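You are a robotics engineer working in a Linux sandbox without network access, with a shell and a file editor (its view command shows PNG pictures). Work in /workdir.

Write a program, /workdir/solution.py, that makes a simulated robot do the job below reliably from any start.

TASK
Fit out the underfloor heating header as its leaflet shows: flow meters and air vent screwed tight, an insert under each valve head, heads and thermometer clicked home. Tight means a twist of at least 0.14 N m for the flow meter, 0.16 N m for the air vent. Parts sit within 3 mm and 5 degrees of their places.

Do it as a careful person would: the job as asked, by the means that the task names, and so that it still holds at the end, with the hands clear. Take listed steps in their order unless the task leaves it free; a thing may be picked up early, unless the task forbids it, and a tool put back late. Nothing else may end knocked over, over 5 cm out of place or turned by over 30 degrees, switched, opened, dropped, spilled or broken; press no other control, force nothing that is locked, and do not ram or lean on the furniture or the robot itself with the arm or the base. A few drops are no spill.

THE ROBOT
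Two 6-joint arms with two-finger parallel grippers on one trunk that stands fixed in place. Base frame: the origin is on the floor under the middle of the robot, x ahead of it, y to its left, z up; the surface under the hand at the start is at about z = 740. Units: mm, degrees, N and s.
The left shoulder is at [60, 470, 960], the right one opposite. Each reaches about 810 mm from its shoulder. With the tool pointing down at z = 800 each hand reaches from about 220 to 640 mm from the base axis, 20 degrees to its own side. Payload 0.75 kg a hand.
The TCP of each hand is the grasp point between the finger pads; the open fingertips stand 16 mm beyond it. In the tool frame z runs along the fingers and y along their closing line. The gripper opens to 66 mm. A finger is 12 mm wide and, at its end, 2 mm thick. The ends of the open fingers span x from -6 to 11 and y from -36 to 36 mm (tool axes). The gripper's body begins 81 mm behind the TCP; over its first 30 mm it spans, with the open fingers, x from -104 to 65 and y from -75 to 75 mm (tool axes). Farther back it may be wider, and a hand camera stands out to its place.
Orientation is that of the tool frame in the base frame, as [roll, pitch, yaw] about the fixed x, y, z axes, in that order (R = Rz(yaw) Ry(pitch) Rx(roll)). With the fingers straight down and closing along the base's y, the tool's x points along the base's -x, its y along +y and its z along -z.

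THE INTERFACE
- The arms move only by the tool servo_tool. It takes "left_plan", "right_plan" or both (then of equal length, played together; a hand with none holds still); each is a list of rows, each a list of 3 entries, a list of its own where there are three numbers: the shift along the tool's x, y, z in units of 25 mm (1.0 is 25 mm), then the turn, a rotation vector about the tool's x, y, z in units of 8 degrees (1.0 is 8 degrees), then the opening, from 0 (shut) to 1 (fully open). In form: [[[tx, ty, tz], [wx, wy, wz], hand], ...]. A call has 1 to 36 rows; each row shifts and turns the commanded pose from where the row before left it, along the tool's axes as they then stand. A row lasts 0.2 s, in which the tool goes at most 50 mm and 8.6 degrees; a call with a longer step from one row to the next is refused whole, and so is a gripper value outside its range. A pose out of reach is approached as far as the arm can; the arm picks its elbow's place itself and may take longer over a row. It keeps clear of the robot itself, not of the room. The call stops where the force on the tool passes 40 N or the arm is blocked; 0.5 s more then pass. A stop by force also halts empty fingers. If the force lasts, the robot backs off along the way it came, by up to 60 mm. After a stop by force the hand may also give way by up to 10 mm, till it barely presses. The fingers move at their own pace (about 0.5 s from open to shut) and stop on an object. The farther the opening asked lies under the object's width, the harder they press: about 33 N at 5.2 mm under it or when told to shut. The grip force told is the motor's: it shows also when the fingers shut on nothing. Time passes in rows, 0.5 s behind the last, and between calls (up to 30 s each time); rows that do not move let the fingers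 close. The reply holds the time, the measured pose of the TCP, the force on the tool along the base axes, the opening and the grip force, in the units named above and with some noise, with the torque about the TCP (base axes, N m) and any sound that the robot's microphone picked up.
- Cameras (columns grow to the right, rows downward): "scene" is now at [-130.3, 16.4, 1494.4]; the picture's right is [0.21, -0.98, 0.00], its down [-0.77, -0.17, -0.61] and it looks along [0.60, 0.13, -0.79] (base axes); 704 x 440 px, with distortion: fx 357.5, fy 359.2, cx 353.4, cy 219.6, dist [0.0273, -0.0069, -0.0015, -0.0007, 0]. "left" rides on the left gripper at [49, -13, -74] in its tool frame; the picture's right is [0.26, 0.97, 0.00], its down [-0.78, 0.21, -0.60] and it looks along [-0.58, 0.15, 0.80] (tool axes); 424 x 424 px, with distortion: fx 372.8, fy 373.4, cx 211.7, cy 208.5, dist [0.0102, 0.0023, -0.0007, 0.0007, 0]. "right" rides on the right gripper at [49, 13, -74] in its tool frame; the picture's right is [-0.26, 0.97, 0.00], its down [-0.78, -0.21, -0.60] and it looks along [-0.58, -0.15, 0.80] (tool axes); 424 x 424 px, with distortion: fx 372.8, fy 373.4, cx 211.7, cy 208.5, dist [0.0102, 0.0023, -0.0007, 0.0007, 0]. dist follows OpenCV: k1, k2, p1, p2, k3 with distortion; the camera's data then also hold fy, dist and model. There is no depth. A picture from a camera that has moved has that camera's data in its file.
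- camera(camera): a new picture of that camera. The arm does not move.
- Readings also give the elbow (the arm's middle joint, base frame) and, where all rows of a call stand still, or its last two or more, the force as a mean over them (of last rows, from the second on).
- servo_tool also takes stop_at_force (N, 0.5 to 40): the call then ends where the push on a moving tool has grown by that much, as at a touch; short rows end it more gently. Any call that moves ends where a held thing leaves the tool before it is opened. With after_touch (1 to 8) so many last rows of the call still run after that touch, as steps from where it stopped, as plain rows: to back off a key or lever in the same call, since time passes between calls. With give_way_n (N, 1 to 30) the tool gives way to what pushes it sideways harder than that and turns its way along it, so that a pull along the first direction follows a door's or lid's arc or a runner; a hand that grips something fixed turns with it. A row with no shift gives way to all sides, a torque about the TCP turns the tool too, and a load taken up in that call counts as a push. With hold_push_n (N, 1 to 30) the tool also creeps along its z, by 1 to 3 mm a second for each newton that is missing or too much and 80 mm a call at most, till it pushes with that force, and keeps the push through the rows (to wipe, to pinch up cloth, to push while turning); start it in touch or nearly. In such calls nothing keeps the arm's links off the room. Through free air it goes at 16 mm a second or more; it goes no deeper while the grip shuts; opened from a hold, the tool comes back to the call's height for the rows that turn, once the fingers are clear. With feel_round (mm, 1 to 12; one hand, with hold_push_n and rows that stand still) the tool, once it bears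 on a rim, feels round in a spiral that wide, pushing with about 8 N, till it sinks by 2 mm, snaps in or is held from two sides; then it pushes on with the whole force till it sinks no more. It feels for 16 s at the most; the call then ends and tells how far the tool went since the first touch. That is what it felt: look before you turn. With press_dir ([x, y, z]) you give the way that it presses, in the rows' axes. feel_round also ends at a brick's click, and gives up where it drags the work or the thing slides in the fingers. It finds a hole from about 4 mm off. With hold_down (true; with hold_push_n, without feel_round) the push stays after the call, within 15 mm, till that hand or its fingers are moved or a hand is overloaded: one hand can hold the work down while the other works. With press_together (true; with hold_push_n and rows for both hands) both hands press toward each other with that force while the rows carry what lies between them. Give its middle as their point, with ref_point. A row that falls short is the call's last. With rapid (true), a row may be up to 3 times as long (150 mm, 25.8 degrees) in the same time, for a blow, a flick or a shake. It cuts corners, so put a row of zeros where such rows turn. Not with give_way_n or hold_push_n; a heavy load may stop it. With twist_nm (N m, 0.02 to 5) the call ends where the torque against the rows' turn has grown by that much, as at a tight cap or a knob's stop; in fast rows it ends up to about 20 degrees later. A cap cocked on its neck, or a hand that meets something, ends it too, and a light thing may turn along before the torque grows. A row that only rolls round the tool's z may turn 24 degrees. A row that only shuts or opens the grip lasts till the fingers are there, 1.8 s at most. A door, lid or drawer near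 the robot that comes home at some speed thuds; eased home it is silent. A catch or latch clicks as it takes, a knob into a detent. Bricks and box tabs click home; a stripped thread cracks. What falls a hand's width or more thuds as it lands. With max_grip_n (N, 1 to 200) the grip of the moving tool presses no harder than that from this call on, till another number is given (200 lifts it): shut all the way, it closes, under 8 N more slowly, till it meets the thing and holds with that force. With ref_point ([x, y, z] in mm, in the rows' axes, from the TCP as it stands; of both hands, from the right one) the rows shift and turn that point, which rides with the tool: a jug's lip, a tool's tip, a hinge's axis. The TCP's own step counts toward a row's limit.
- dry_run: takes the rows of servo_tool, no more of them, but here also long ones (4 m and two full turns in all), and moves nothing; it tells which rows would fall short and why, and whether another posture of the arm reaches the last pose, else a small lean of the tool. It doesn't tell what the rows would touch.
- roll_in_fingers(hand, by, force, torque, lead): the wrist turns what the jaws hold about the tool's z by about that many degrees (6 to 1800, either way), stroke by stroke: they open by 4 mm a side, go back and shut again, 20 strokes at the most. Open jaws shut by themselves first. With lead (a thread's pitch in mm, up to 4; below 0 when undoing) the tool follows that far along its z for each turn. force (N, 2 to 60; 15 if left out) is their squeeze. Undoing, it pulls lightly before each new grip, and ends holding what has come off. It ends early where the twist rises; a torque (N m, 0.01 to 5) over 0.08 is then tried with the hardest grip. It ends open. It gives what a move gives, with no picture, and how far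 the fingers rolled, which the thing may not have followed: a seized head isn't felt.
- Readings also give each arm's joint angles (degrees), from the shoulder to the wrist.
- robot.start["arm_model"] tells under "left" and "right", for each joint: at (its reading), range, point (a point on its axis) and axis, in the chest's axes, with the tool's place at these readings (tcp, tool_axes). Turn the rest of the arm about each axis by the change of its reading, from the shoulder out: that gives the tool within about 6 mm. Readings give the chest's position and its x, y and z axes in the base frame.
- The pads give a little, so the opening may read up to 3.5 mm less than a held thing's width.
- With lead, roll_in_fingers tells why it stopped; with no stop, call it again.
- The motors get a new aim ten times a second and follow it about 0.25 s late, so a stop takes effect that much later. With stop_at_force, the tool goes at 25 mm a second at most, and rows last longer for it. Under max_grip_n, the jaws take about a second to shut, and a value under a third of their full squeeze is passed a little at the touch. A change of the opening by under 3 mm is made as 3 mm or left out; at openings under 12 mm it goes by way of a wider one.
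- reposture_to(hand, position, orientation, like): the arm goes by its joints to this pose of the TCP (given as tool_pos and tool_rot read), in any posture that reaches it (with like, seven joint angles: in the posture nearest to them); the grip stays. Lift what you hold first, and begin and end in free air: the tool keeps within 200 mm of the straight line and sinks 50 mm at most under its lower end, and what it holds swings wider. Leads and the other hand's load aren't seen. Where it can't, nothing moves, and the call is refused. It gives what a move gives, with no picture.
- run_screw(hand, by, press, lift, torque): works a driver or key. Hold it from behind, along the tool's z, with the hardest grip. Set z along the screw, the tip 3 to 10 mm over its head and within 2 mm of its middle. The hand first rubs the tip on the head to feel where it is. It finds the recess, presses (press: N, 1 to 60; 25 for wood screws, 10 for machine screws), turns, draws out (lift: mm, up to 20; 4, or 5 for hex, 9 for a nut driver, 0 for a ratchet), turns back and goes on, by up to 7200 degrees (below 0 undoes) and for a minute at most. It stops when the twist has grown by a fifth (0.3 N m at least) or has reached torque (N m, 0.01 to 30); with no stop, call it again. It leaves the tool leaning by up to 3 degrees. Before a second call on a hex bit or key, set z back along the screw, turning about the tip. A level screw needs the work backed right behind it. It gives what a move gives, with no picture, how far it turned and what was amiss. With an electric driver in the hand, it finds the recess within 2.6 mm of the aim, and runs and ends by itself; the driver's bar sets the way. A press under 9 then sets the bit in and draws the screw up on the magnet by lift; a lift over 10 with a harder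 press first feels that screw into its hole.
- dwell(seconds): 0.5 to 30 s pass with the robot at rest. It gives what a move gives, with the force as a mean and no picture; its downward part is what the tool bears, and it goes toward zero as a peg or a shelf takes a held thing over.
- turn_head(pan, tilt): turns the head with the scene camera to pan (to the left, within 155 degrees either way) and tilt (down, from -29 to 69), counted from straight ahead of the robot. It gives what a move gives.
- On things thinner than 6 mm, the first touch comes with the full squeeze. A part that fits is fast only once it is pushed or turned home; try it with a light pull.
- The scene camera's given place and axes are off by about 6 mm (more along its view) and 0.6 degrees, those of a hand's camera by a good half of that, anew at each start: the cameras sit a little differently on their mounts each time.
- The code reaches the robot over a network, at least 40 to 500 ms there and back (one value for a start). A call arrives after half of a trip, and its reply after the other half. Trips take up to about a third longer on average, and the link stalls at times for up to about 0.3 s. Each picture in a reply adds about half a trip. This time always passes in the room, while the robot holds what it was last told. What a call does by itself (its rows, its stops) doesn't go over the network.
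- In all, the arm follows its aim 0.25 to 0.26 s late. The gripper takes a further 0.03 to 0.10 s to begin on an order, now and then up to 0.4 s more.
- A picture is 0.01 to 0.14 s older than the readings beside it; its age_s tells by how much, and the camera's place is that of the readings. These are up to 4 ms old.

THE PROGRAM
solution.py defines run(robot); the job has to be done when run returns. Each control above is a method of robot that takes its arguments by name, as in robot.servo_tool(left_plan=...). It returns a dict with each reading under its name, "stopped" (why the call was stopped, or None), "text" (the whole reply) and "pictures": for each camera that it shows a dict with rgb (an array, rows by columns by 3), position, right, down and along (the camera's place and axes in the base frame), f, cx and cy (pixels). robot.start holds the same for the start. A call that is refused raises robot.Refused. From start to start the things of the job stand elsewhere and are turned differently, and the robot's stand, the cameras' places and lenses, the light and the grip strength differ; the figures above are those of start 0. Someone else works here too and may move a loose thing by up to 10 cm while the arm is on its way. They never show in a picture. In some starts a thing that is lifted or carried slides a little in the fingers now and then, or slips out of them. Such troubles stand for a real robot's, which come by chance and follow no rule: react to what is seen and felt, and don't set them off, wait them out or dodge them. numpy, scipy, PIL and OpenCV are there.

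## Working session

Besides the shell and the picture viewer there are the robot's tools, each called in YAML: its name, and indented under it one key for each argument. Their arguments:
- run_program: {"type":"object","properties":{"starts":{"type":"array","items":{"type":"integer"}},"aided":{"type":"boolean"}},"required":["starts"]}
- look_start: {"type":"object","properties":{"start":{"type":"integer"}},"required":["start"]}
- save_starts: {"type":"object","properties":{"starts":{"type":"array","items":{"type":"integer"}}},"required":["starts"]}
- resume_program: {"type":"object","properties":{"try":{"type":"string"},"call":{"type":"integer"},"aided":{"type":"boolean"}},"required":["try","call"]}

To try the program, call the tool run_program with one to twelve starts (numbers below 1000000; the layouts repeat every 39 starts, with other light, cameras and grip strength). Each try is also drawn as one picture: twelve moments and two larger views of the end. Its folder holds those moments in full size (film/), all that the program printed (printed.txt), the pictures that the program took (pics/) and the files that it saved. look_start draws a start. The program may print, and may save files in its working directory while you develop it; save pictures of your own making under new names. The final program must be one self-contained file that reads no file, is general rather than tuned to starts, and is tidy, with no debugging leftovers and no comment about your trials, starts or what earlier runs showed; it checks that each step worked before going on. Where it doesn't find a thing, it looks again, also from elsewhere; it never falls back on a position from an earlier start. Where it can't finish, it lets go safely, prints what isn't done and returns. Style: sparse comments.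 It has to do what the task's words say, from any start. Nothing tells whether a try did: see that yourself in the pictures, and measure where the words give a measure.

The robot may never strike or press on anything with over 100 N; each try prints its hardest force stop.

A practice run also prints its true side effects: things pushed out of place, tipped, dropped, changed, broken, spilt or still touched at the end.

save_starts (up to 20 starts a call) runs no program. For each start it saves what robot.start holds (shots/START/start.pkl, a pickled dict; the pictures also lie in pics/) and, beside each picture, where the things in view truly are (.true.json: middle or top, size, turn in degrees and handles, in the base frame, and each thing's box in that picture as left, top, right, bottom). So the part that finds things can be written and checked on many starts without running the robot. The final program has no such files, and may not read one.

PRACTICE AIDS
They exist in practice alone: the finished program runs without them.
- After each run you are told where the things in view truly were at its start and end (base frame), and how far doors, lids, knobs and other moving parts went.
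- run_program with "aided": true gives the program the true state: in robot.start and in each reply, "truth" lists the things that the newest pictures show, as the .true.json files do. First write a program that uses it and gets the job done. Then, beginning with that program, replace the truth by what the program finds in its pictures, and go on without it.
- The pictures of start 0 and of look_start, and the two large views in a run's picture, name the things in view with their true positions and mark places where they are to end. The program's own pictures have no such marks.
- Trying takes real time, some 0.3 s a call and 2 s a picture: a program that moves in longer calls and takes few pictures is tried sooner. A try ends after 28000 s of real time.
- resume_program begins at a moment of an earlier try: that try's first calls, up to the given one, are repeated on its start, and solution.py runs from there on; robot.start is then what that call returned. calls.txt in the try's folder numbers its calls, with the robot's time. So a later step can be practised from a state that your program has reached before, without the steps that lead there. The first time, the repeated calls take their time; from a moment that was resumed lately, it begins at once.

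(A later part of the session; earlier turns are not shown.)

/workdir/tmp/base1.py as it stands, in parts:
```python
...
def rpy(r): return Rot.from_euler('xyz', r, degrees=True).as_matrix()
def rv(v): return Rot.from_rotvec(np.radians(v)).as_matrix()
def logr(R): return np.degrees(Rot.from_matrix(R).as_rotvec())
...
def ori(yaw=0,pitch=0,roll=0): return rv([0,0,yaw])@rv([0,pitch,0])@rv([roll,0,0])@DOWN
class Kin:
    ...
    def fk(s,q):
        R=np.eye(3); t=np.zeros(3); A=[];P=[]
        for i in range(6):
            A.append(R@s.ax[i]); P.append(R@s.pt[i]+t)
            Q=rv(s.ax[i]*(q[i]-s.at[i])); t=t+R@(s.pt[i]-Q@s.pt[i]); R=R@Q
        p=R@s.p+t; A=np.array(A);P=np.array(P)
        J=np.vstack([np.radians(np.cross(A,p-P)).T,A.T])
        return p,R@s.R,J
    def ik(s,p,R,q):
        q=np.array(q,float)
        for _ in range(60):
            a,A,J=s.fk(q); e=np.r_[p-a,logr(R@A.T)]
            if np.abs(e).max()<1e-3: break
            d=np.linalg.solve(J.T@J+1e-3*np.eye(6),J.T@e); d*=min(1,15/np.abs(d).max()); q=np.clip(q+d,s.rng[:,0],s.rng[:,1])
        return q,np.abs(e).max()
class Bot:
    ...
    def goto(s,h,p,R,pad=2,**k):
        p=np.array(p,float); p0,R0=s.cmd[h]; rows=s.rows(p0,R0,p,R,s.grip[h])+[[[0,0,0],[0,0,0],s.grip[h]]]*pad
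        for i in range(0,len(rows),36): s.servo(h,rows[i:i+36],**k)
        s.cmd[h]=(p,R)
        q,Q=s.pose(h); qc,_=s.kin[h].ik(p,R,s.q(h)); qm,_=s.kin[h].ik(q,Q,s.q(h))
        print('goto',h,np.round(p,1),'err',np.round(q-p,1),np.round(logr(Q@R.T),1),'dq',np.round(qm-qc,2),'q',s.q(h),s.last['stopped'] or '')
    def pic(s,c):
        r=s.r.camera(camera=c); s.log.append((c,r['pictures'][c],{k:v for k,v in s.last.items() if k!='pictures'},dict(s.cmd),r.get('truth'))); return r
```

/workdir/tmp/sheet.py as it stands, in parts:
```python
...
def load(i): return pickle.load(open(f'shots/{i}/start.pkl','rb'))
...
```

View /workdir/tmp/a.png

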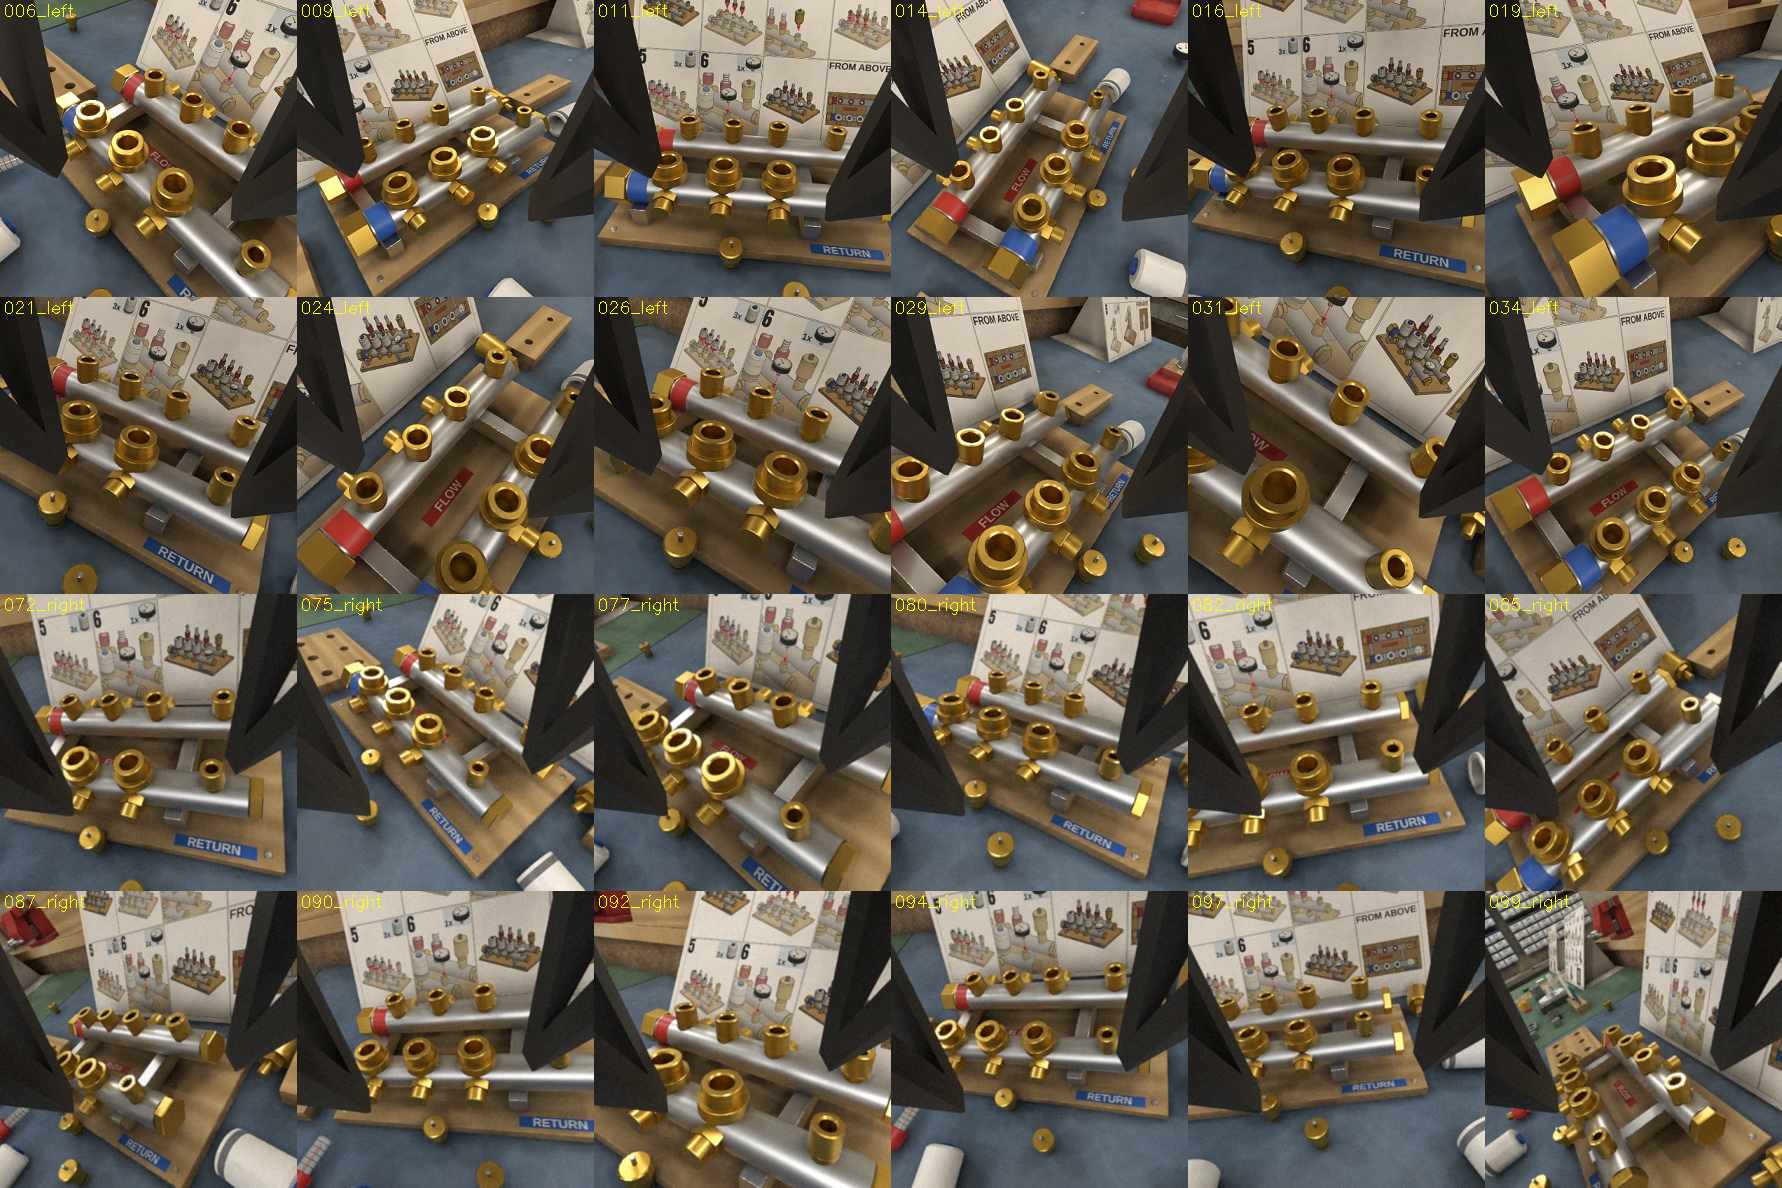

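```bash
cd /workdir; cat > tmp/sfm.py <<'E'
import pickle,sys,numpy as np,cv2,itertools
from scipy.spatial.transform import Rotation as Rot
from scipy.optimize import least_squares
import scipy.sparse as sp
from scipy.sparse.linalg import spsolve
np.set_printoptions(suppress=True,linewidth=200,precision=2)
run=sys.argv[1]
start,log=pickle.load(open(f'{run}/log.pkl','rb'))
V=[l for l in log if l[0]!='scene']
def K(p): return np.array([[p['f'],0,p['cx']],[0,p['fy'],p['cy']],[0,0,1]])
sift=cv2.SIFT_create(contrastThreshold=0.015,enable_precise_upscale=True)
F=[]
for c,p,*_ in V:
    g=cv2.cvtColor(p['rgb'],cv2.COLOR_RGB2GRAY)
    m=cv2.erode((cv2.blur(g,(9,9))>45).astype(np.uint8),np.ones((9,9)))
    hsv=cv2.cvtColor(p['rgb'],cv2.COLOR_RGB2HSV)
    m&=~cv2.dilate(((hsv[...,1]>175)&(hsv[...,0]>10)&(hsv[...,0]<35)).astype(np.uint8),np.ones((5,5)))&1
    k,d=sift.detectAndCompute(g,m)
    d=np.sqrt(d/d.sum(1,keepdims=True))
    uv=np.array([x.pt for x in k]); n=cv2.undistortPoints(uv[:,None],K(p),p['dist'])[:,0]
    F.append((n,d,np.array([x.size for x in k])))
R0=[np.array([p['right'],p['down'],p['along']]).T for _,p,*_ in V]; R0=[Rot.from_matrix(r).as_matrix() for r in R0]
C0=np.array([p['position'] for _,p,*_ in V])
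bf=cv2.BFMatcher(); par={}
def find(a):
    while par.setdefault(a,a)!=a: par[a]=par[par[a]]; a=par[a]
    return a
for i,j in itertools.combinations(range(len(V)),2):
    if R0[i][:,2]@R0[j][:,2]<.75: continue
    m=[a for a,b in bf.knnMatch(F[i][1],F[j][1],2) if a.distance<.7*b.distance]
    if len(m)<15: continue
    a=np.array([x.queryIdx for x in m]);b=np.array([x.trainIdx for x in m])
    E,inl=cv2.findEssentialMat(F[i][0][a],F[j][0][b],np.eye(3),cv2.RANSAC,.999,.7/373)
    if inl is None or inl.sum()<15: continue
    for x,y in zip(a[inl[:,0]>0],b[inl[:,0]>0]): par[find((i,x))]=find((j,y))
T={}
for k in list(par): T.setdefault(find(k),[]).append(k)
T=[t for t in T.values() if len(t)>=3 and len({i for i,_ in t})==len(t)]
def tri(t,R,C):
    A=np.zeros((3,3));b=np.zeros(3)
    for i,k in t:
        d=R[i]@np.r_[F[i][0][k],1]; d/=np.linalg.norm(d); M=np.eye(3)-np.outer(d,d); A+=M;b+=M@C[i]
    return np.linalg.solve(A+1e-9*np.eye(3),b),np.linalg.eigvalsh(A)[0]
X=[];TT=[]
for t in T:
    x,e=tri(t,R0,C0)
    if e>.03 and all(80<(x-C0[i])@R0[i][:,2]<700 for i,_ in t): X.append(x);TT.append(t)
X=np.array(X); print(len(X),'tracks')
ci=np.array([i for t in TT for i,_ in t]); pi=np.array([n for n,t in enumerate(TT) for _ in t]); ob=np.array([F[i][0][k] for t in TT for i,k in t])
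R=np.array(R0);C=C0.copy();N=len(V)
def skew(v):
    S=np.zeros(v.shape[:-1]+(3,3));S[...,0,1]=-v[...,2];S[...,0,2]=v[...,1];S[...,1,2]=-v[...,0];return S-np.swapaxes(S,-1,-2)
for it in range(40):
    d=X[pi]-C[ci]; Rt=np.swapaxes(R[ci],1,2); x=np.einsum('nij,nj->ni',Rt,d); r=(x[:,:2]/x[:,2:]-ob)*373
    P=np.zeros((len(x),2,3));P[:,0,0]=P[:,1,1]=373/x[:,2];P[:,:,2]=-373*x[:,:2]/x[:,2:]**2
    JX=P@Rt; Jw=JX@skew(d); s=max(.4,20*.75**it); w=1/(1+(r**2).sum(1)/s**2)**(.5 if it<25 else 1)/s*2
    Jb=np.concatenate([-JX,Jw,JX],2)*w[:,None,None]
    cols=np.concatenate([ci[:,None]*6+np.arange(6),6*N+pi[:,None]*3+np.arange(3)],1)
    J=sp.coo_matrix((Jb.ravel(),(np.repeat(np.arange(2*len(x)),9),np.repeat(cols,2,0).ravel())),shape=(2*len(x),6*N+3*len(X))).tocsr()
    pr=np.c_[C-C0,Rot.from_matrix(R@np.swapaxes(R0,1,2)).as_rotvec()].ravel(); W=np.r_[np.tile([1/8**2]*3+[1/.06**2]*3,N),np.full(3*len(X),1e-5)]
    dx=-spsolve((J.T@J+sp.diags(W)).tocsc(),J.T@(r*w[:,None]).ravel()+W*np.r_[pr,np.zeros(3*len(X))])
    dc=dx[:6*N].reshape(-1,6); C+=dc[:,:3]; R=Rot.from_rotvec(dc[:,3:]).as_matrix()@R; X+=dx[6*N:].reshape(-1,3)
e=np.linalg.norm(r,axis=1); print('med',np.median(e),(e<1).mean())
for i in range(N): print(V[i][0],((ci==i)&(e<1)).sum(),C[i]-C0[i],np.degrees(Rot.from_matrix(R[i]@R0[i].T).as_rotvec()))
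pickle.dump(dict(R=R,C=C,X=X,ci=ci,pi=pi,ob=ob,e=e),open(f'{run}/sfm.pkl','wb'))
E
time python3 tmp/sfm.py runs/005_start0
```

```text
1247 tracks
med 0.22121692184127245 0.8655346973212402
left 100 [ 4.67 -0.11 -5.54] [-1.26 -1.46  2.19]
left 127 [-4.91 -1.14 -8.96] [-1.4  -1.73  2.82]
left 199 [ 0.68 -2.04 -9.86] [-1.48 -1.16  2.52]
left 75 [-7.88  2.06 -5.11] [-1.19 -2.39  2.6 ]
left 216 [ 3.41 -0.42 -8.54] [-1.28 -1.35  1.96]
left 104 [-2.    0.09 -4.2 ] [-1.61 -1.7   3.15]
left 153 [ 4.78 -0.24 -5.79] [-1.56 -0.91  2.33]
left 67 [-4.75  2.65 -2.18] [-0.95 -2.35  2.31]
left 124 [ 4.49  0.73 -3.61] [-1.68 -0.84  2.34]
left 76 [-3.97  1.43 -1.8 ] [-0.88 -1.97  3.3 ]
left 53 [6.15 0.07 1.52] [-1.26 -0.74  2.81]
left 103 [-6.11 -0.31 -1.61] [-0.82 -2.03  2.87]
left 121 [-1.7  -1.22 -0.07] [-0.6 -1.8  3.2]
left 72 [-2.14  1.19 -2.13] [-1.08 -1.86  3.16]
left 52 [-3.59  3.71 -6.34] [-1.54 -2.26  2.94]
left 70 [-6.58  2.09  0.38] [-0.75 -2.22  3.21]
left 45 [-4.47  2.16 -0.75] [-0.85 -2.33  2.96]
left 9 [7.49 3.9  0.59] [-2.27 -1.51  2.81]
left 161 [-1.1  -2.91 -1.89] [-0.88 -1.37  2.96]
left 128 [-0.88 -2.25 -4.35] [-0.94 -1.01  2.34]
left 70 [-2.38  0.8  -5.97] [-1.12 -1.95  2.39]
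left 128 [ 2.66 -1.4  -5.9 ] [-1.4  -1.51  2.67]
left 108 [-3.28  0.77 -8.24] [-1.13 -1.67  2.07]
left 70 [-2.7   0.29 -4.21] [-1.18 -1.95  3.14]
left 98 [-5.72  0.68 -3.77] [-1.07 -2.09  2.77]
left 98 [-5.55 -1.12 -6.93] [-1.11 -1.88  2.85]
right 258 [1.55 0.81 7.13] [ 3.33  2.44 -4.27]
right 180 [-2.6  -1.68  0.05] [ 3.44  1.79 -4.39]
right 146 [ 0.29 -1.7   6.74] [ 3.48  1.9  -3.69]
right 230 [-0.2  -0.36 -0.75] [ 3.15  2.2  -4.9 ]
right 239 [2.95 2.13 6.45] [ 3.15  2.32 -3.83]
right 193 [ 7.96  0.8  11.86] [ 3.1   3.52 -3.57]
right 226 [1.66 0.43 6.96] [ 4.02  1.75 -4.74]
right 250 [1.61 0.25 5.38] [ 3.14  2.61 -4.13]
right 221 [ 0.81 -1.26  1.76] [ 3.71  2.36 -4.72]
right 226 [1.57 0.46 8.24] [ 3.07  2.53 -4.02]
right 272 [2.59 2.34 0.93] [ 2.85  2.45 -5.19]
right 85 [ 0.46 -3.59  7.86] [ 4.19  1.44 -3.66]
right 249 [-2.59 -1.49 -0.16] [ 3.47  2.   -4.53]
right 241 [3.17 0.67 8.85] [ 3.12  2.44 -3.62]
right 187 [3.17 0.79 7.53] [ 3.47  2.34 -4.49]
right 244 [ 1.58 -0.94 -1.23] [ 3.44  2.06 -5.49]
right 271 [-1.49 -1.46 -1.52] [ 3.54  2.09 -5.13]
right 247 [6.03 0.49 2.21] [ 3.1   2.7  -4.31]
right 93 [-0.42 -3.77  2.84] [ 3.76  2.02 -4.03]
right 284 [ 0.9  -0.57 -0.74] [ 3.34  2.2  -5.48]
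right 178 [ 0.87 -1.01  5.42] [ 3.69  2.23 -4.68]
right 207 [-0.24  0.39  5.69] [ 3.92  1.82 -4.49]
right 242 [-0.04 -0.53  4.99] [ 3.35  2.61 -3.83]
right 200 [ 0.87 -1.1   0.88] [ 3.78  1.9  -5.49]
right 221 [5.98 1.94 4.72] [ 2.95  2.74 -4.75]
right 190 [-1.07 -1.49  3.17] [ 3.45  2.02 -3.52]
real	0m36.753s
user	0m38.177s
sys	0m1.994s
```

```bash
cd /workdir; cat > tmp/errfit.py <<'E'
import sys; sys.path.insert(0,'tmp')
from base1 import *
from scipy.optimize import least_squares
np.set_printoptions(suppress=True,linewidth=200,precision=2)
run=sys.argv[1]
start,log=pickle.load(open(f'{run}/log.pkl','rb')); S=pickle.load(open(f'{run}/sfm.pkl','rb'))
V=[l for l in log if l[0]!='scene']
kin={h:Kin(start['arm_model'][h]) for h in('left','right')}
D=[]
for i,(h,p,rd,cmd,tr) in enumerate(V):
    if ((S['ci']==i)&(S['e']<1)).sum()<40: continue
    tp=np.array(rd[h+'_tool_pos']);tR=rpy(rd[h+'_tool_rot']); q=np.array(rd[h+'_joint angles'])[[0,1,3,4,5,6]]
    a,A,J=kin[h].fk(q)
    Rc=Rot.from_matrix(np.array([p['right'],p['down'],p['along']]).T).as_matrix()
    qc,_=kin[h].ik(*cmd[h],q); qm,_=kin[h].ik(tp,tR,q)
    D.append(dict(h=h,q=qm,qc=qc,J=J,tp=tp,tR=tR,c=tR.T@(p['position']-tp),Rc=tR.T@Rc,C=S['C'][i],R=S['R'][i],fkerr=a-tp))
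print('fk err',np.abs([d['fkerr'] for d in D]).max(0))
for h in kin: print(h,np.mean([d['c'] for d in D if d['h']==h],0),np.std([d['c'] for d in D if d['h']==h],0))
def grav(d):
    J=d['J']; ax=J[3:].T; lin=np.degrees(J[:3].T)
    com=lin+np.cross(ax,d['tR']@[-10,0,-110])
    return -com[:,2]/400
def model(x,d,use):
    o=7+(0 if d['h']=='left' else 30); P=x[o:o+30].reshape(5,6)
    dq=P[0]*use[0]+P[1]*grav(d)*use[1]+use[3]*P[3]*np.tanh((d['qc']-d['q'])/.3)+use[4]*P[4]*(d['qc']-d['q'])
    a,A,_=kin[d['h']].fk(d['q']+dq)
    C=a+A@(d['c']+P[2,:3]*use[2]); R=A@rv(P[2,3:]*use[2])@d['Rc']
    o=np.array([500,70,800.]); G=rv(x[3:6])
    Ct=G@(d['C']-o)*(1+x[6]/100)+o+x[:3]
    return np.r_[Ct-C,logr(G@d['R']@R.T)]
for use in ([1,0,0,0,0],[0,0,1,0,0],[1,0,1,0,0],[1,1,1,0,0],[1,1,1,1,0],[1,1,1,0,1]):
    f=lambda x: np.r_[np.concatenate([model(x,d,use)*[1,1,1,4,4,4] for d in D]),x*.05]
    r=least_squares(f,np.zeros(67),loss='soft_l1'); x=r.x
    E=np.array([model(x,d,use) for d in D]); print(use,'rms',E.std(0),'gauge',x[:7])
    print(np.hstack([x[7:37].reshape(5,6),x[37:].reshape(5,6)])[np.array(use)>0])
E
time python3 tmp/errfit.py runs/005_start0
```

```text
fk err [0.71 0.47 0.65]
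left [ 48.38 -10.99 -73.82] [0.18 0.18 0.13]
right [ 48.57  12.84 -73.03] [0.15 0.15 0.16]
[1, 0, 0, 0, 0] rms [1.41 1.27 1.38 0.08 0.23 0.12] gauge [-2.27 -3.37 -2.11 -0.41  1.83 -0.55 -0.  ]
[[-0.59  0.06  0.54  1.17 -1.64  1.35 -1.7  -0.45 -0.26  4.54  0.77  2.52]]
[0, 0, 1, 0, 0] rms [2.2  1.68 2.43 1.26 1.29 0.75] gauge [-6.06 -1.31 -1.84  0.3   1.11 -0.82 -0.05]
[[ 1.95 -3.5   3.67 -0.24 -0.86 -1.87  1.52  3.66 -4.68 -2.91 -0.18  6.22]]
[1, 0, 1, 0, 0] rms [0.62 0.47 0.99 0.06 0.16 0.07] gauge [-4.35 -6.97 -0.42 -0.63  1.68 -0.57  0.59]
[[-0.45 -0.49  0.51  1.41 -1.45  1.36 -1.87 -0.57  0.21  4.41  0.56  1.4 ]
 [ 0.78 -2.72  2.88 -0.27  0.11 -0.04  2.89  3.29 -5.17  0.09 -0.03  0.92]]
[1, 1, 1, 0, 0] rms [0.61 0.46 0.99 0.06 0.16 0.07] gauge [-4.55 -7.47  0.67 -0.67  1.66 -0.59  0.6 ]
[[-0.41 -0.5   0.39  1.42 -1.41  1.34 -1.88 -1.11  0.    4.39  0.6   1.41]
 [-0.   -0.01  0.06 -0.71  0.12  3.55 -0.    0.3   0.35 -0.37 -0.21  3.67]
 [ 0.81 -2.86  2.42 -0.28  0.14 -0.09  2.99  3.36 -5.6   0.11  0.01  0.92]]
[1, 1, 1, 1, 0] rms [0.61 0.46 0.93 0.07 0.16 0.07] gauge [-4.49 -7.32  0.53 -0.65  1.67 -0.59  0.56]
[[-0.42 -0.57  0.41  1.42 -1.42  1.62 -1.89 -0.94  0.21  4.41  0.59  1.03]
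 [-0.    0.04  0.07 -0.82  0.05  4.5   0.    0.21  0.05 -0.37 -0.63  4.29]
 [ 0.81 -2.51  2.48 -0.28  0.14  0.2   2.87  3.71 -5.52  0.11  0.02  1.29]
 [-0.   -0.04 -0.06  0.03 -0.03  0.06 -0.02  0.01 -0.03 -0.04 -0.05 -0.01]]
[1, 1, 1, 0, 1] rms [0.6  0.46 0.95 0.06 0.16 0.07] gauge [-4.56 -7.42  0.56 -0.66  1.67 -0.59  0.58]
[[-0.42 -0.53  0.5   1.44 -1.4   1.42 -1.88 -1.09  0.21  4.4   0.58  1.06]
 [ 0.    0.01 -0.06 -0.82 -0.03  3.59 -0.    0.31  0.06 -0.39 -0.42  4.65]
 [ 0.78 -2.73  2.42 -0.28  0.13  0.01  2.94  3.71 -5.63  0.11  0.03  1.27]
 [ 0.01 -0.01 -0.    0.08  0.04  0.09 -0.07 -0.   -0.07 -0.1  -0.09 -0.04]]
real	1m0.278s
user	1m7.540s
sys	0m0.169s
```

```bash
cd /workdir
cat > tmp/gauge.py <<'E'
import sys; sys.path.insert(0,'tmp')
from base1 import *
from scipy.optimize import least_squares
np.set_printoptions(suppress=True,linewidth=200,precision=2)
run=sys.argv[1]
start,log=pickle.load(open(f'{run}/log.pkl','rb')); S=pickle.load(open(f'{run}/sfm.pkl','rb'))
V=[l for l in log if l[0]!='scene']
def K(p): return np.array([[p['f'],0,p['cx']],[0,p['fy'],p['cy']],[0,0,1]])
def proj(P,R,C,p): return cv2.projectPoints((P-C)@R,np.zeros(3),np.zeros(3),K(p),p['dist'])[0][:,0]
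o=np.array([500,70,800.])
def pts(t):
    c=np.array(t['centre']);s=np.array(t['size'])/2
    if t['name']=='drilled block':
        P=np.array([[a,b,d] for a in(-1,1) for b in(-1,1) for d in(-1,1)])*s; return P@rv([0,0,t['yaw']]).T+c
    return None
O=[]
for i,(h,p,rd,cmd,tr) in enumerate(V):
    if ((S['ci']==i)&(S['e']<1)).sum()<40: continue
    for t in tr:
        if 'box' in t and pts(t) is not None: O.append((i,t))
def f(x,show=False):
    G=rv(x[3:6]); out=[]
    for i,t in O:
        C=G@(S['C'][i]-o)*(1+x[6]/100)+o+x[:3]; u=proj(pts(t),G@S['R'][i],C,V[i][1]); b=np.r_[u.min(0),u.max(0)]
        ok=(np.array(t['box'])>0)&(np.array(t['box'])<423); out+=list((b-t['box'])[ok])
        if show: print(i,t['size'][0],t['box'],b-t['box'])
    return np.array(out)
r=least_squares(f,[-4,-7,0,-.6,1.7,-.6,.6],loss='soft_l1'); print(r.x); f(r.x,True)
E
python3 tmp/gauge.py runs/005_start0 | head -40
```

```text
[-4.  -7.   0.  -0.6  1.7 -0.6  0.6]
```

```bash
cd /workdir; python3 - <<'E'
import pickle
start,log=pickle.load(open('runs/005_start0/log.pkl','rb'))
for l in log[1:4]:
    print(l[0], type(l[4]), l[1].keys())
    print(l[4] if not isinstance(l[4],list) else l[4][:4])
E
ls runs/005_start0/pics | head
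```

```text
left <class 'list'> dict_keys(['position', 'right', 'down', 'along', 'f', 'cx', 'cy', 'fy', 'dist', 'model', 'age_s', 'rgb'])
[{'name': 'valve insert', 'centre': [618.0, 460.0, 758.0], 'size': [22.0, 22.0, 36.0], 'yaw': -131.0, 'tilt': 0, 'foot_top_z': [740.0, 776.0]}, {'name': 'valve insert', 'centre': [414.0, 86.0, 758.0], 'size': [22.0, 22.0, 36.0], 'yaw': 119.0, 'tilt': 0, 'foot_top_z': [740.0, 776.0]}, {'name': 'valve insert', 'centre': [377.0, 31.0, 758.0], 'size': [22.0, 22.0, 36.0], 'yaw': -17.0, 'tilt': 0, 'foot_top_z': [740.0, 776.0]}, {'name': 'flow meter', 'centre': [363.0, 222.0, 753.0], 'size': [26.0, 26.0, 72.0], 'yaw': -13.0, 'tilt': 90, 'foot_top_z': [740.0, 766.0]}]
left <class 'list'> dict_keys(['position', 'right', 'down', 'along', 'f', 'cx', 'cy', 'fy', 'dist', 'model', 'age_s', 'rgb'])
[{'name': 'valve insert', 'centre': [618.0, 460.0, 758.0], 'size': [22.0, 22.0, 36.0], 'yaw': -131.0, 'tilt': 0, 'foot_top_z': [740.0, 776.0]}, {'name': 'valve insert', 'centre': [414.0, 86.0, 758.0], 'size': [22.0, 22.0, 36.0], 'yaw': 119.0, 'tilt': 0, 'foot_top_z': [740.0, 776.0]}, {'name': 'valve insert', 'centre': [377.0, 31.0, 758.0], 'size': [22.0, 22.0, 36.0], 'yaw': -17.0, 'tilt': 0, 'foot_top_z': [740.0, 776.0]}, {'name': 'flow meter', 'centre': [363.0, 222.0, 753.0], 'size': [26.0, 26.0, 72.0], 'yaw': -13.0, 'tilt': 90, 'foot_top_z': [740.0, 766.0]}]
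left <class 'list'> dict_keys(['position', 'right', 'down', 'along', 'f', 'cx', 'cy', 'fy', 'dist', 'model', 'age_s', 'rgb'])
[{'name': 'valve insert', 'centre': [618.0, 460.0, 758.0], 'size': [22.0, 22.0, 36.0], 'yaw': -131.0, 'tilt': 0, 'foot_top_z': [740.0, 776.0]}, {'name': 'valve insert', 'centre': [414.0, 86.0, 758.0], 'size': [22.0, 22.0, 36.0], 'yaw': 119.0, 'tilt': 0, 'foot_top_z': [740.0, 776.0]}, {'name': 'valve insert', 'centre': [377.0, 31.0, 758.0], 'size': [22.0, 22.0, 36.0], 'yaw': -17.0, 'tilt': 0, 'foot_top_z': [740.0, 776.0]}, {'name': 'flow meter', 'centre': [363.0, 222.0, 753.0], 'size': [26.0, 26.0, 72.0], 'yaw': -13.0, 'tilt': 90, 'foot_top_z': [740.0, 766.0]}]
000_left.json
000_left.png
000_right.json
000_right.png
000_scene.json
000_scene.png
004_scene.json
004_scene.png
006_left.json
006_left.png
```

```bash
cd /workdir; cat > tmp/views.py <<'E'
import sys; sys.path.insert(0,'/workdir/tmp')
from base1 import *
np.set_printoptions(suppress=True,linewidth=200,precision=2)
def K(p): return np.array([[p['f'],0,p['cx']],[0,p['fy'],p['cy']],[0,0,1]])
def proj(P,v):
    x=(P-v['C'])@v['R']; n=x[...,:2]/x[...,2:]; p=v['p']; k1,k2,p1,p2,k3=p['dist']; a,b=n[...,0],n[...,1]; r=a*a+b*b; s=1+k1*r+k2*r*r
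    return np.stack([p['f']*(a*s+2*p1*a*b+p2*(r+2*a*a))+p['cx'],p['fy']*(b*s+p1*(r+2*b*b)+2*p2*a*b)+p['cy']],-1)
def load(run='runs/005_start0',x=[-4.35,-6.97,-0.42,-0.63,1.68,-0.57,0.59]):
    start,log=pickle.load(open(f'{run}/log.pkl','rb')); S=pickle.load(open(f'{run}/sfm.pkl','rb'))
    V=[l for l in log if l[0]!='scene']; o=np.array([500,70,800.]); x=np.array(x); G=rv(x[3:6]); out=[]
    for i,l in enumerate(V):
        if ((S['ci']==i)&(S['e']<1)).sum()<40: continue
        out.append(dict(h=l[0],p=l[1],R=G@S['R'][i],C=G@(S['C'][i]-o)*(1+x[6]/100)+o+x[:3],i=i))
    good=np.bincount(S['pi'],S['e']<.6)>=4
    for h in ('left','right'):
        m=np.median([cv2.cvtColor(v['p']['rgb'],cv2.COLOR_RGB2GRAY) for v in out if v['h']==h],0)
        m=np.max([cv2.cvtColor(v['p']['rgb'],cv2.COLOR_RGB2GRAY) for v in out if v['h']==h],0)
        for v in out:
            if v['h']==h: v['free']=cv2.erode((m>110).astype(np.uint8),np.ones((7,7)))
    return out,((S['X']-o)@G.T*(1+x[6]/100)+o+x[:3])[good]
def rect(V,P):
    A=[]
    for v in V:
        u=proj(P,v).astype(np.float32); im=cv2.remap(v['p']['rgb'],u,None,cv2.INTER_LINEAR).astype(np.float32); m=cv2.remap(v['free'],u,None,cv2.INTER_NEAREST)
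        im[m==0]=np.nan; A.append(im)
    return np.nan_to_num(np.nanmedian(A,0)).astype(np.uint8)
E
cat > tmp/o1.py <<'E'
from views import *
V,X=load()
s=X[(X[:,2]<770)&(X[:,0]<600)]; print(np.histogram(s[:,2],np.arange(734,770)))
b=s[(abs(s[:,2]-752)<3)&(abs(s[:,1]-70)<140)]; print(len(b),np.linalg.lstsq(np.c_[b[:,:2]-[500,70],np.ones(len(b))],b[:,2],rcond=None)[0])
l=X[X[:,0]>630]; 
for _ in range(5):
    c=l.mean(0); n=np.linalg.svd(l-c)[2][2]; d=(l-c)@n; l=l[abs(d)<2.5*d.std()]
print(len(l),c,n*100,d.std())
ims=[]
for z in (752,):
    xs,ys=np.mgrid[640:400:-.25,250:-110:-.25]; im=rect(V,np.dstack([xs,ys,0*xs+z]))
    for x in range(400,640,20): cv2.putText(im,str(x),(0,(640-x)*4),0,.4,(255,255,0)); im[(640-x)*4-1,::8]=255
    for y in range(-100,250,20): cv2.putText(im,str(y),((250-y)*4,10),0,.4,(255,255,0)); im[::8,(250-y)*4]=255
    cv2.imwrite('tmp/a.png',im[...,::-1])
E
python3 tmp/o1.py 2>&1 | grep -v Warn
```

```text
(no output)
```

View /workdir/tmp/a.png

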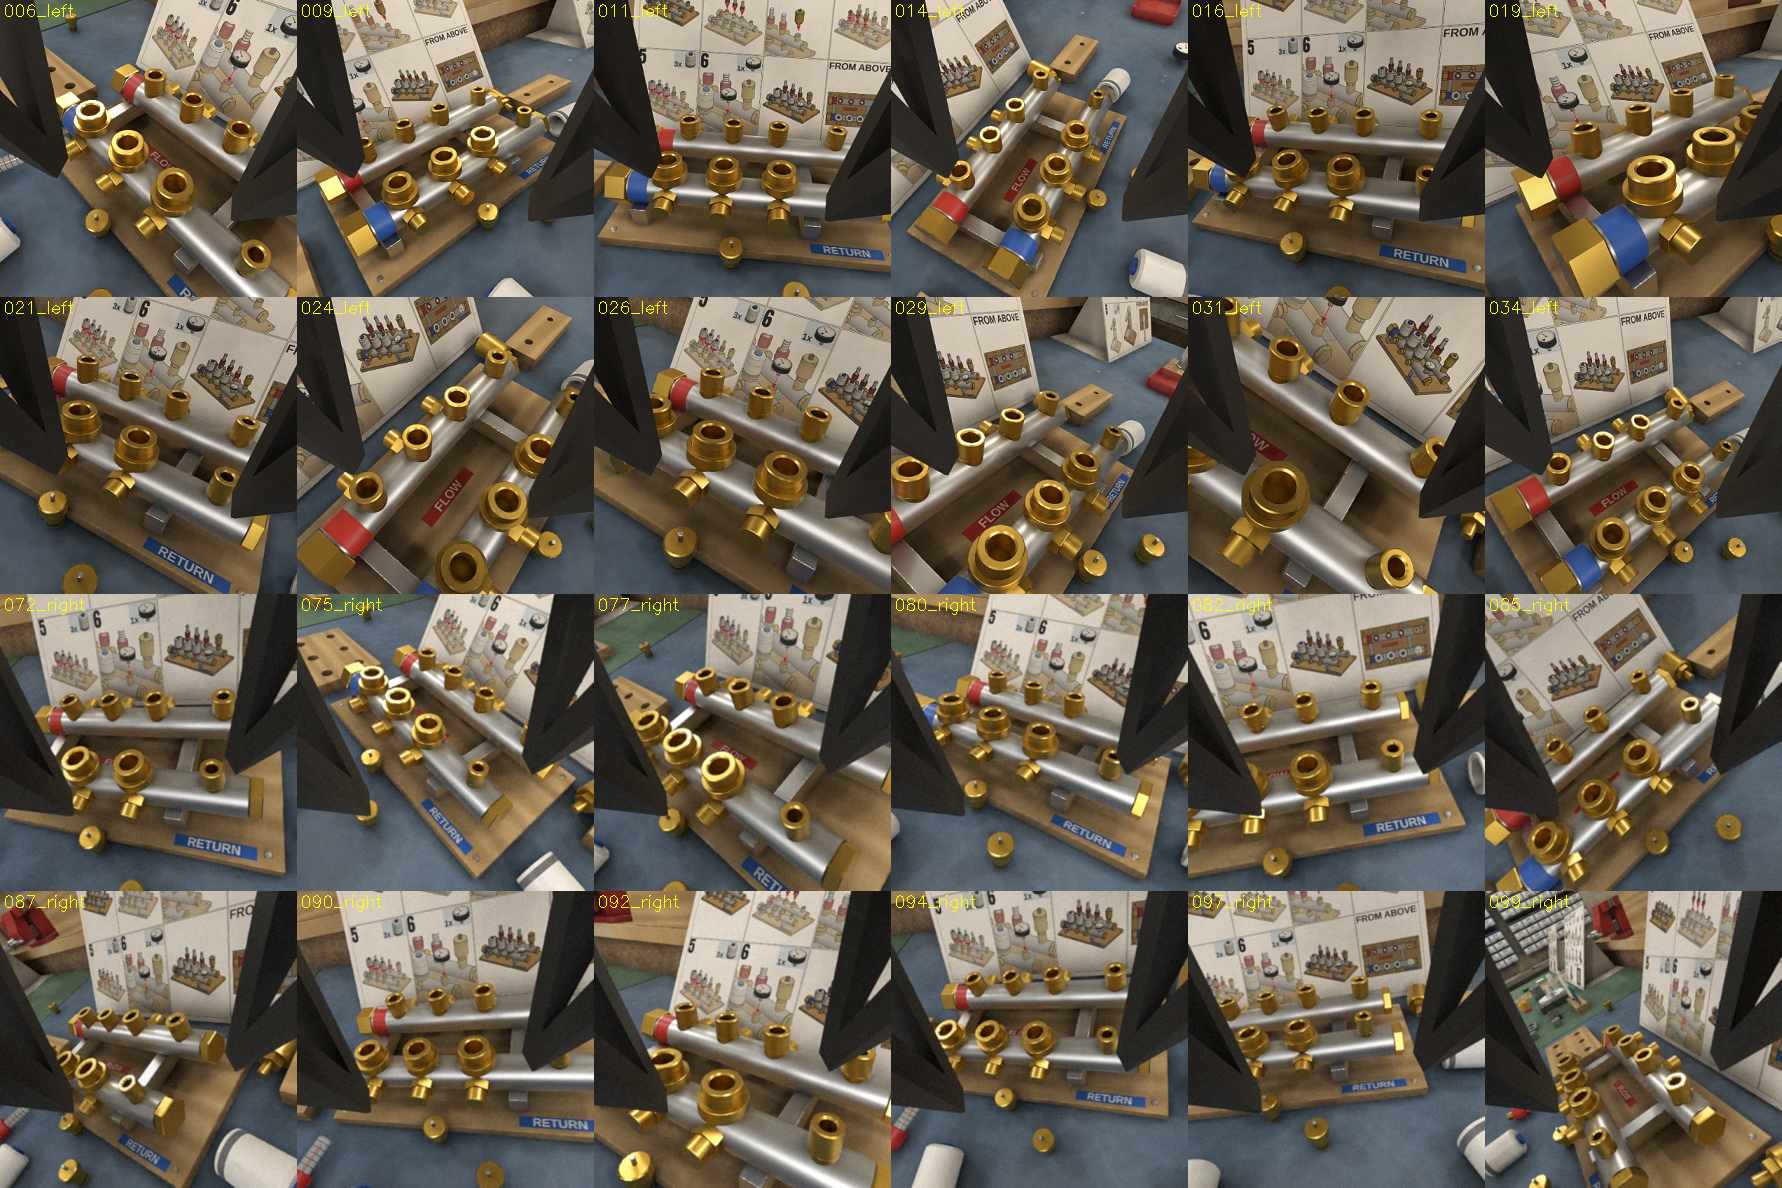

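```bash
cd /workdir; python3 - <<'E'
import re
s=open('tmp/views.py').read()
s=s.replace("def rect(V,P):\n    A=[]","def rect(V,P):\n    if P.shape[0]>100: return np.vstack([rect(V,P[i:i+100]) for i in range(0,len(P),100)])\n    A=[]")
s="import warnings; warnings.simplefilter('ignore')\n"+s
open('tmp/views.py','w').write(s)
E
time python3 tmp/o1.py; echo rc $?
```

```text
(array([ 0,  0,  0,  0,  0,  0,  0,  1,  0,  0,  0,  0,  0,  0,  0,  0,  0,  1,  1, 28, 71,  1,  0,  0,  0,  0,  0,  0,  0,  1,  0,  0,  3,  0,  0]), array([734, 735, 736, 737, 738, 739, 740, 741, 742, 743, 744, 745, 746, 747, 748, 749, 750, 751, 752, 753, 754, 755, 756, 757, 758, 759, 760, 761, 762, 763, 764, 765, 766, 767, 768, 769]))
100 [  0.01  -0.01 753.98]
518 [677.63  78.1  833.42] [ 86.88  -0.76 -49.51] 0.5176867795620034
rc 0
real	0m13.252s
user	0m12.335s
sys	0m1.365s
```

View /workdir/tmp/a.png

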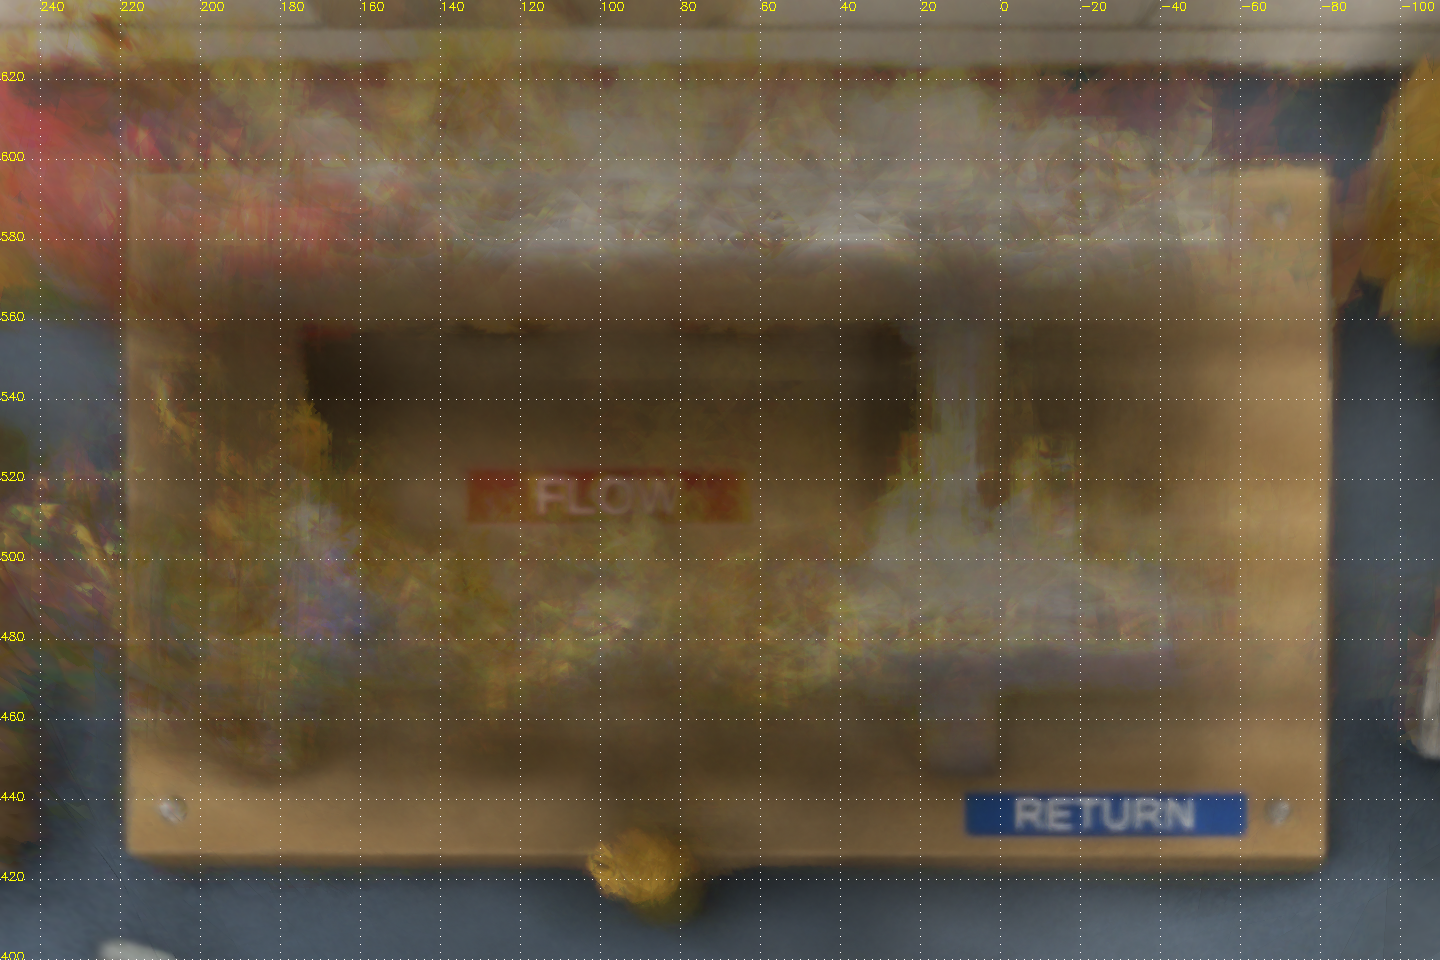

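```bash
cd /workdir; cat > tmp/o2.py <<'E'
from views import *
V,X=load()
rows=[]
def grid(im,x0,y0,s,d=20):
    im=im.copy()
    for x in range(x0//d*d,x0-im.shape[0]//s,-d): cv2.putText(im,str(x),(0,(x0-x)*s),0,.4,(0,255,255)); im[(x0-x)*s,::8]=255
    for y in range(y0//d*d,y0-im.shape[1]//s,-d): cv2.putText(im,str(y),((y0-y)*s,10),0,.4,(0,255,255)); im[::8,(y0-y)*s]=255
    return im
for x0,zs in ((582,(814,818,822,826)),(492,(814,820,826,832))):
  for z in zs:
    xs,ys=np.mgrid[x0:x0-45:-.25,210:-80:-.25]; im=grid(rect(V,np.dstack([xs,ys,0*xs+z])),x0,210,4); cv2.putText(im,f'z{z}',(40,40),0,.7,(0,255,0),2); rows.append(im)
cv2.imwrite('tmp/a.png',np.vstack(rows)[...,::-1])
E
python3 tmp/o2.py
```

```text
(no output)
```

View /workdir/tmp/a.png

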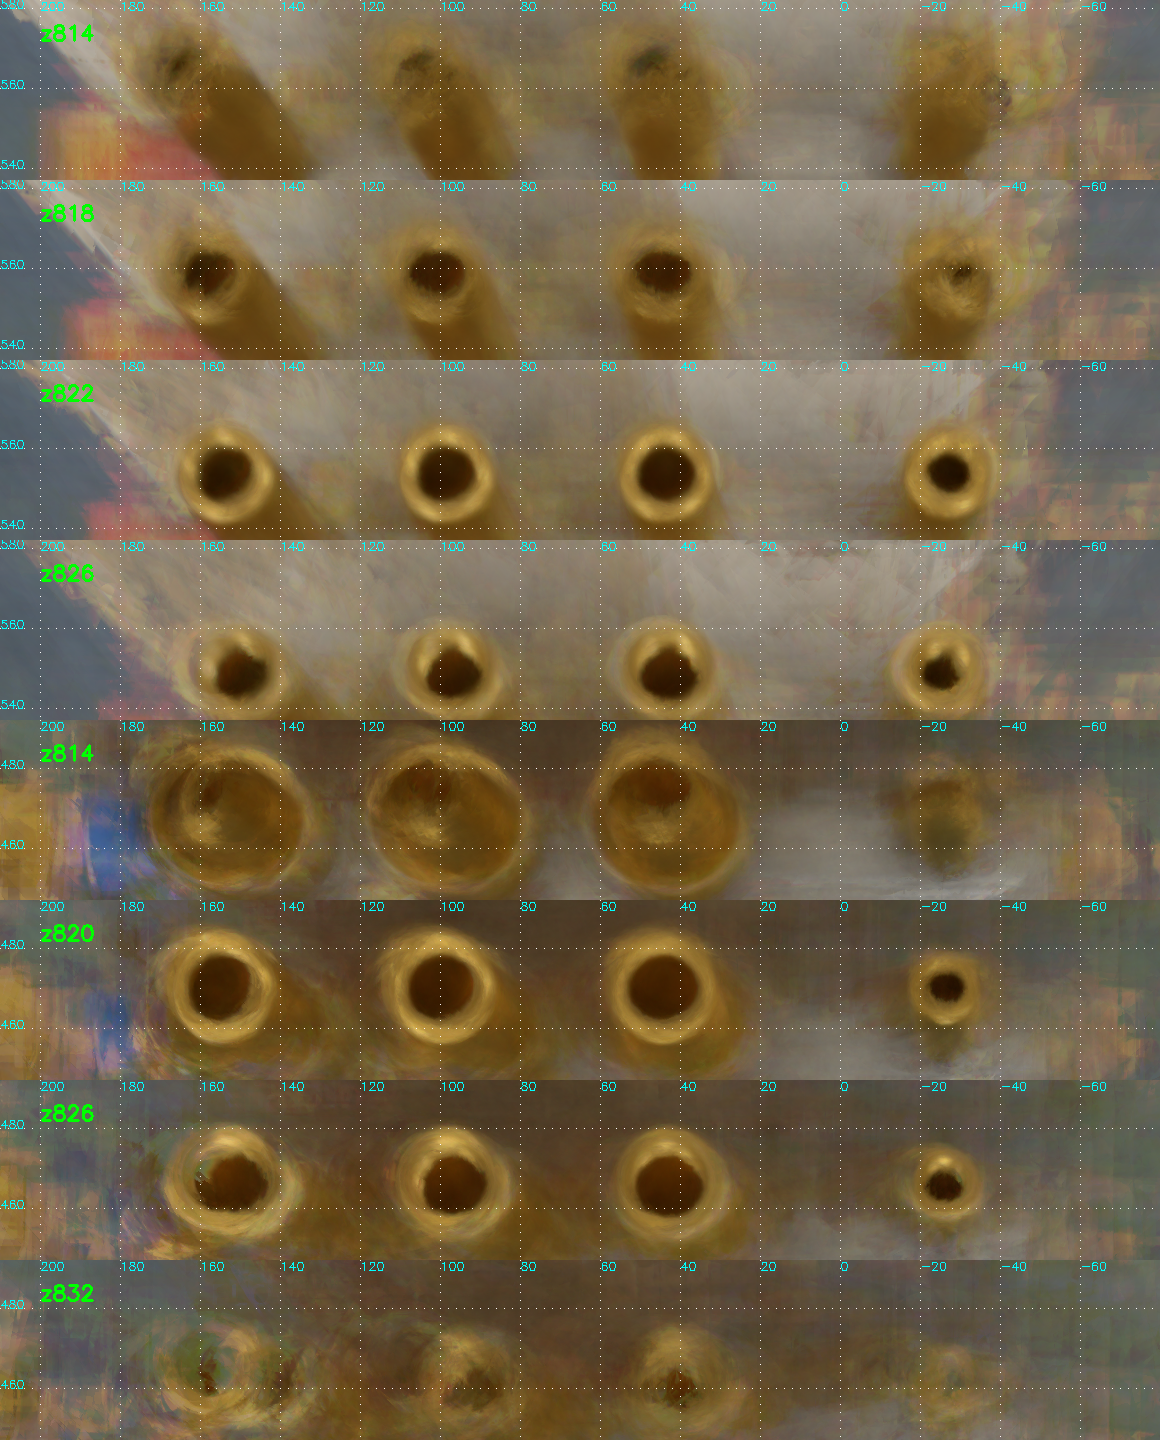

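```bash
cd /workdir
cat tmp/base1.py > solution.py; cat >> solution.py <<'E'
def look_pose(b,h,target,dist,cands):
    sg=1 if h=='left' else -1
    cam=np.array([49,-13*sg,-74.]); al=np.array([-.58,.15*sg,.8]); al/=np.linalg.norm(al)
    for R in cands: yield np.array(target)-R@(cam+al*dist),R
def run(robot):
    np.set_printoptions(suppress=True,linewidth=200)
    b=Bot(robot)
    b.goto('right',[280,-300,1000],ori(0))
    b.goto('right',[300,-220,950],ori(60,-50))
    for yaw,g in ((-30,1),(-30,.4),(-75,.4),(-120,.4),(15,.4),(60,.4),(60,1),(105,0)):
        b.grip['left']=g
        b.goto('left',[380,60,890],ori(yaw),pad=5); b.pic('right'); b.pic('left')
    b.grip['left']=1
    b.goto('left',[300,330,1000],ori(0))
    b.goto('right',[300,-300,1000],ori(0))
    def views(h,t,d,oris):
        for p,R in look_pose(b,h,t,d,[ori(*o) for o in oris]):
            if p[2]<790: print('skip',p); continue
            b.goto(h,b.cmd[h][0]+[0,0,40],b.cmd[h][1],pad=0); b.goto(h,p+[0,0,40],R,pad=0); b.goto(h,p,R); b.pic(h)
    views('left',[368,329,753],135,[(-15,0),(-60,20),(40,15),(-40,-15),(52,-20)])
    views('left',[377,31,758],150,[(-90,-25),(-60,-32),(-70,0)])
    views('left',[329,136,760],150,[(-15,-20),(-60,10),(-100,10)])
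    b.goto('left',[300,330,1000],ori(0))
    views('right',[373,-292,755],150,[(15,-32),(60,-30),(15,10),(100,10)])
    views('right',[338,-113,760],150,[(15,-20),(100,10),(60,10)])
    views('right',[583,-107,756],150,[(15,0),(40,-10),(90,0),(110,10)])
    pickle.dump((robot.start,b.log),open('log.pkl','wb'))
E
```

```text
(no output)
```

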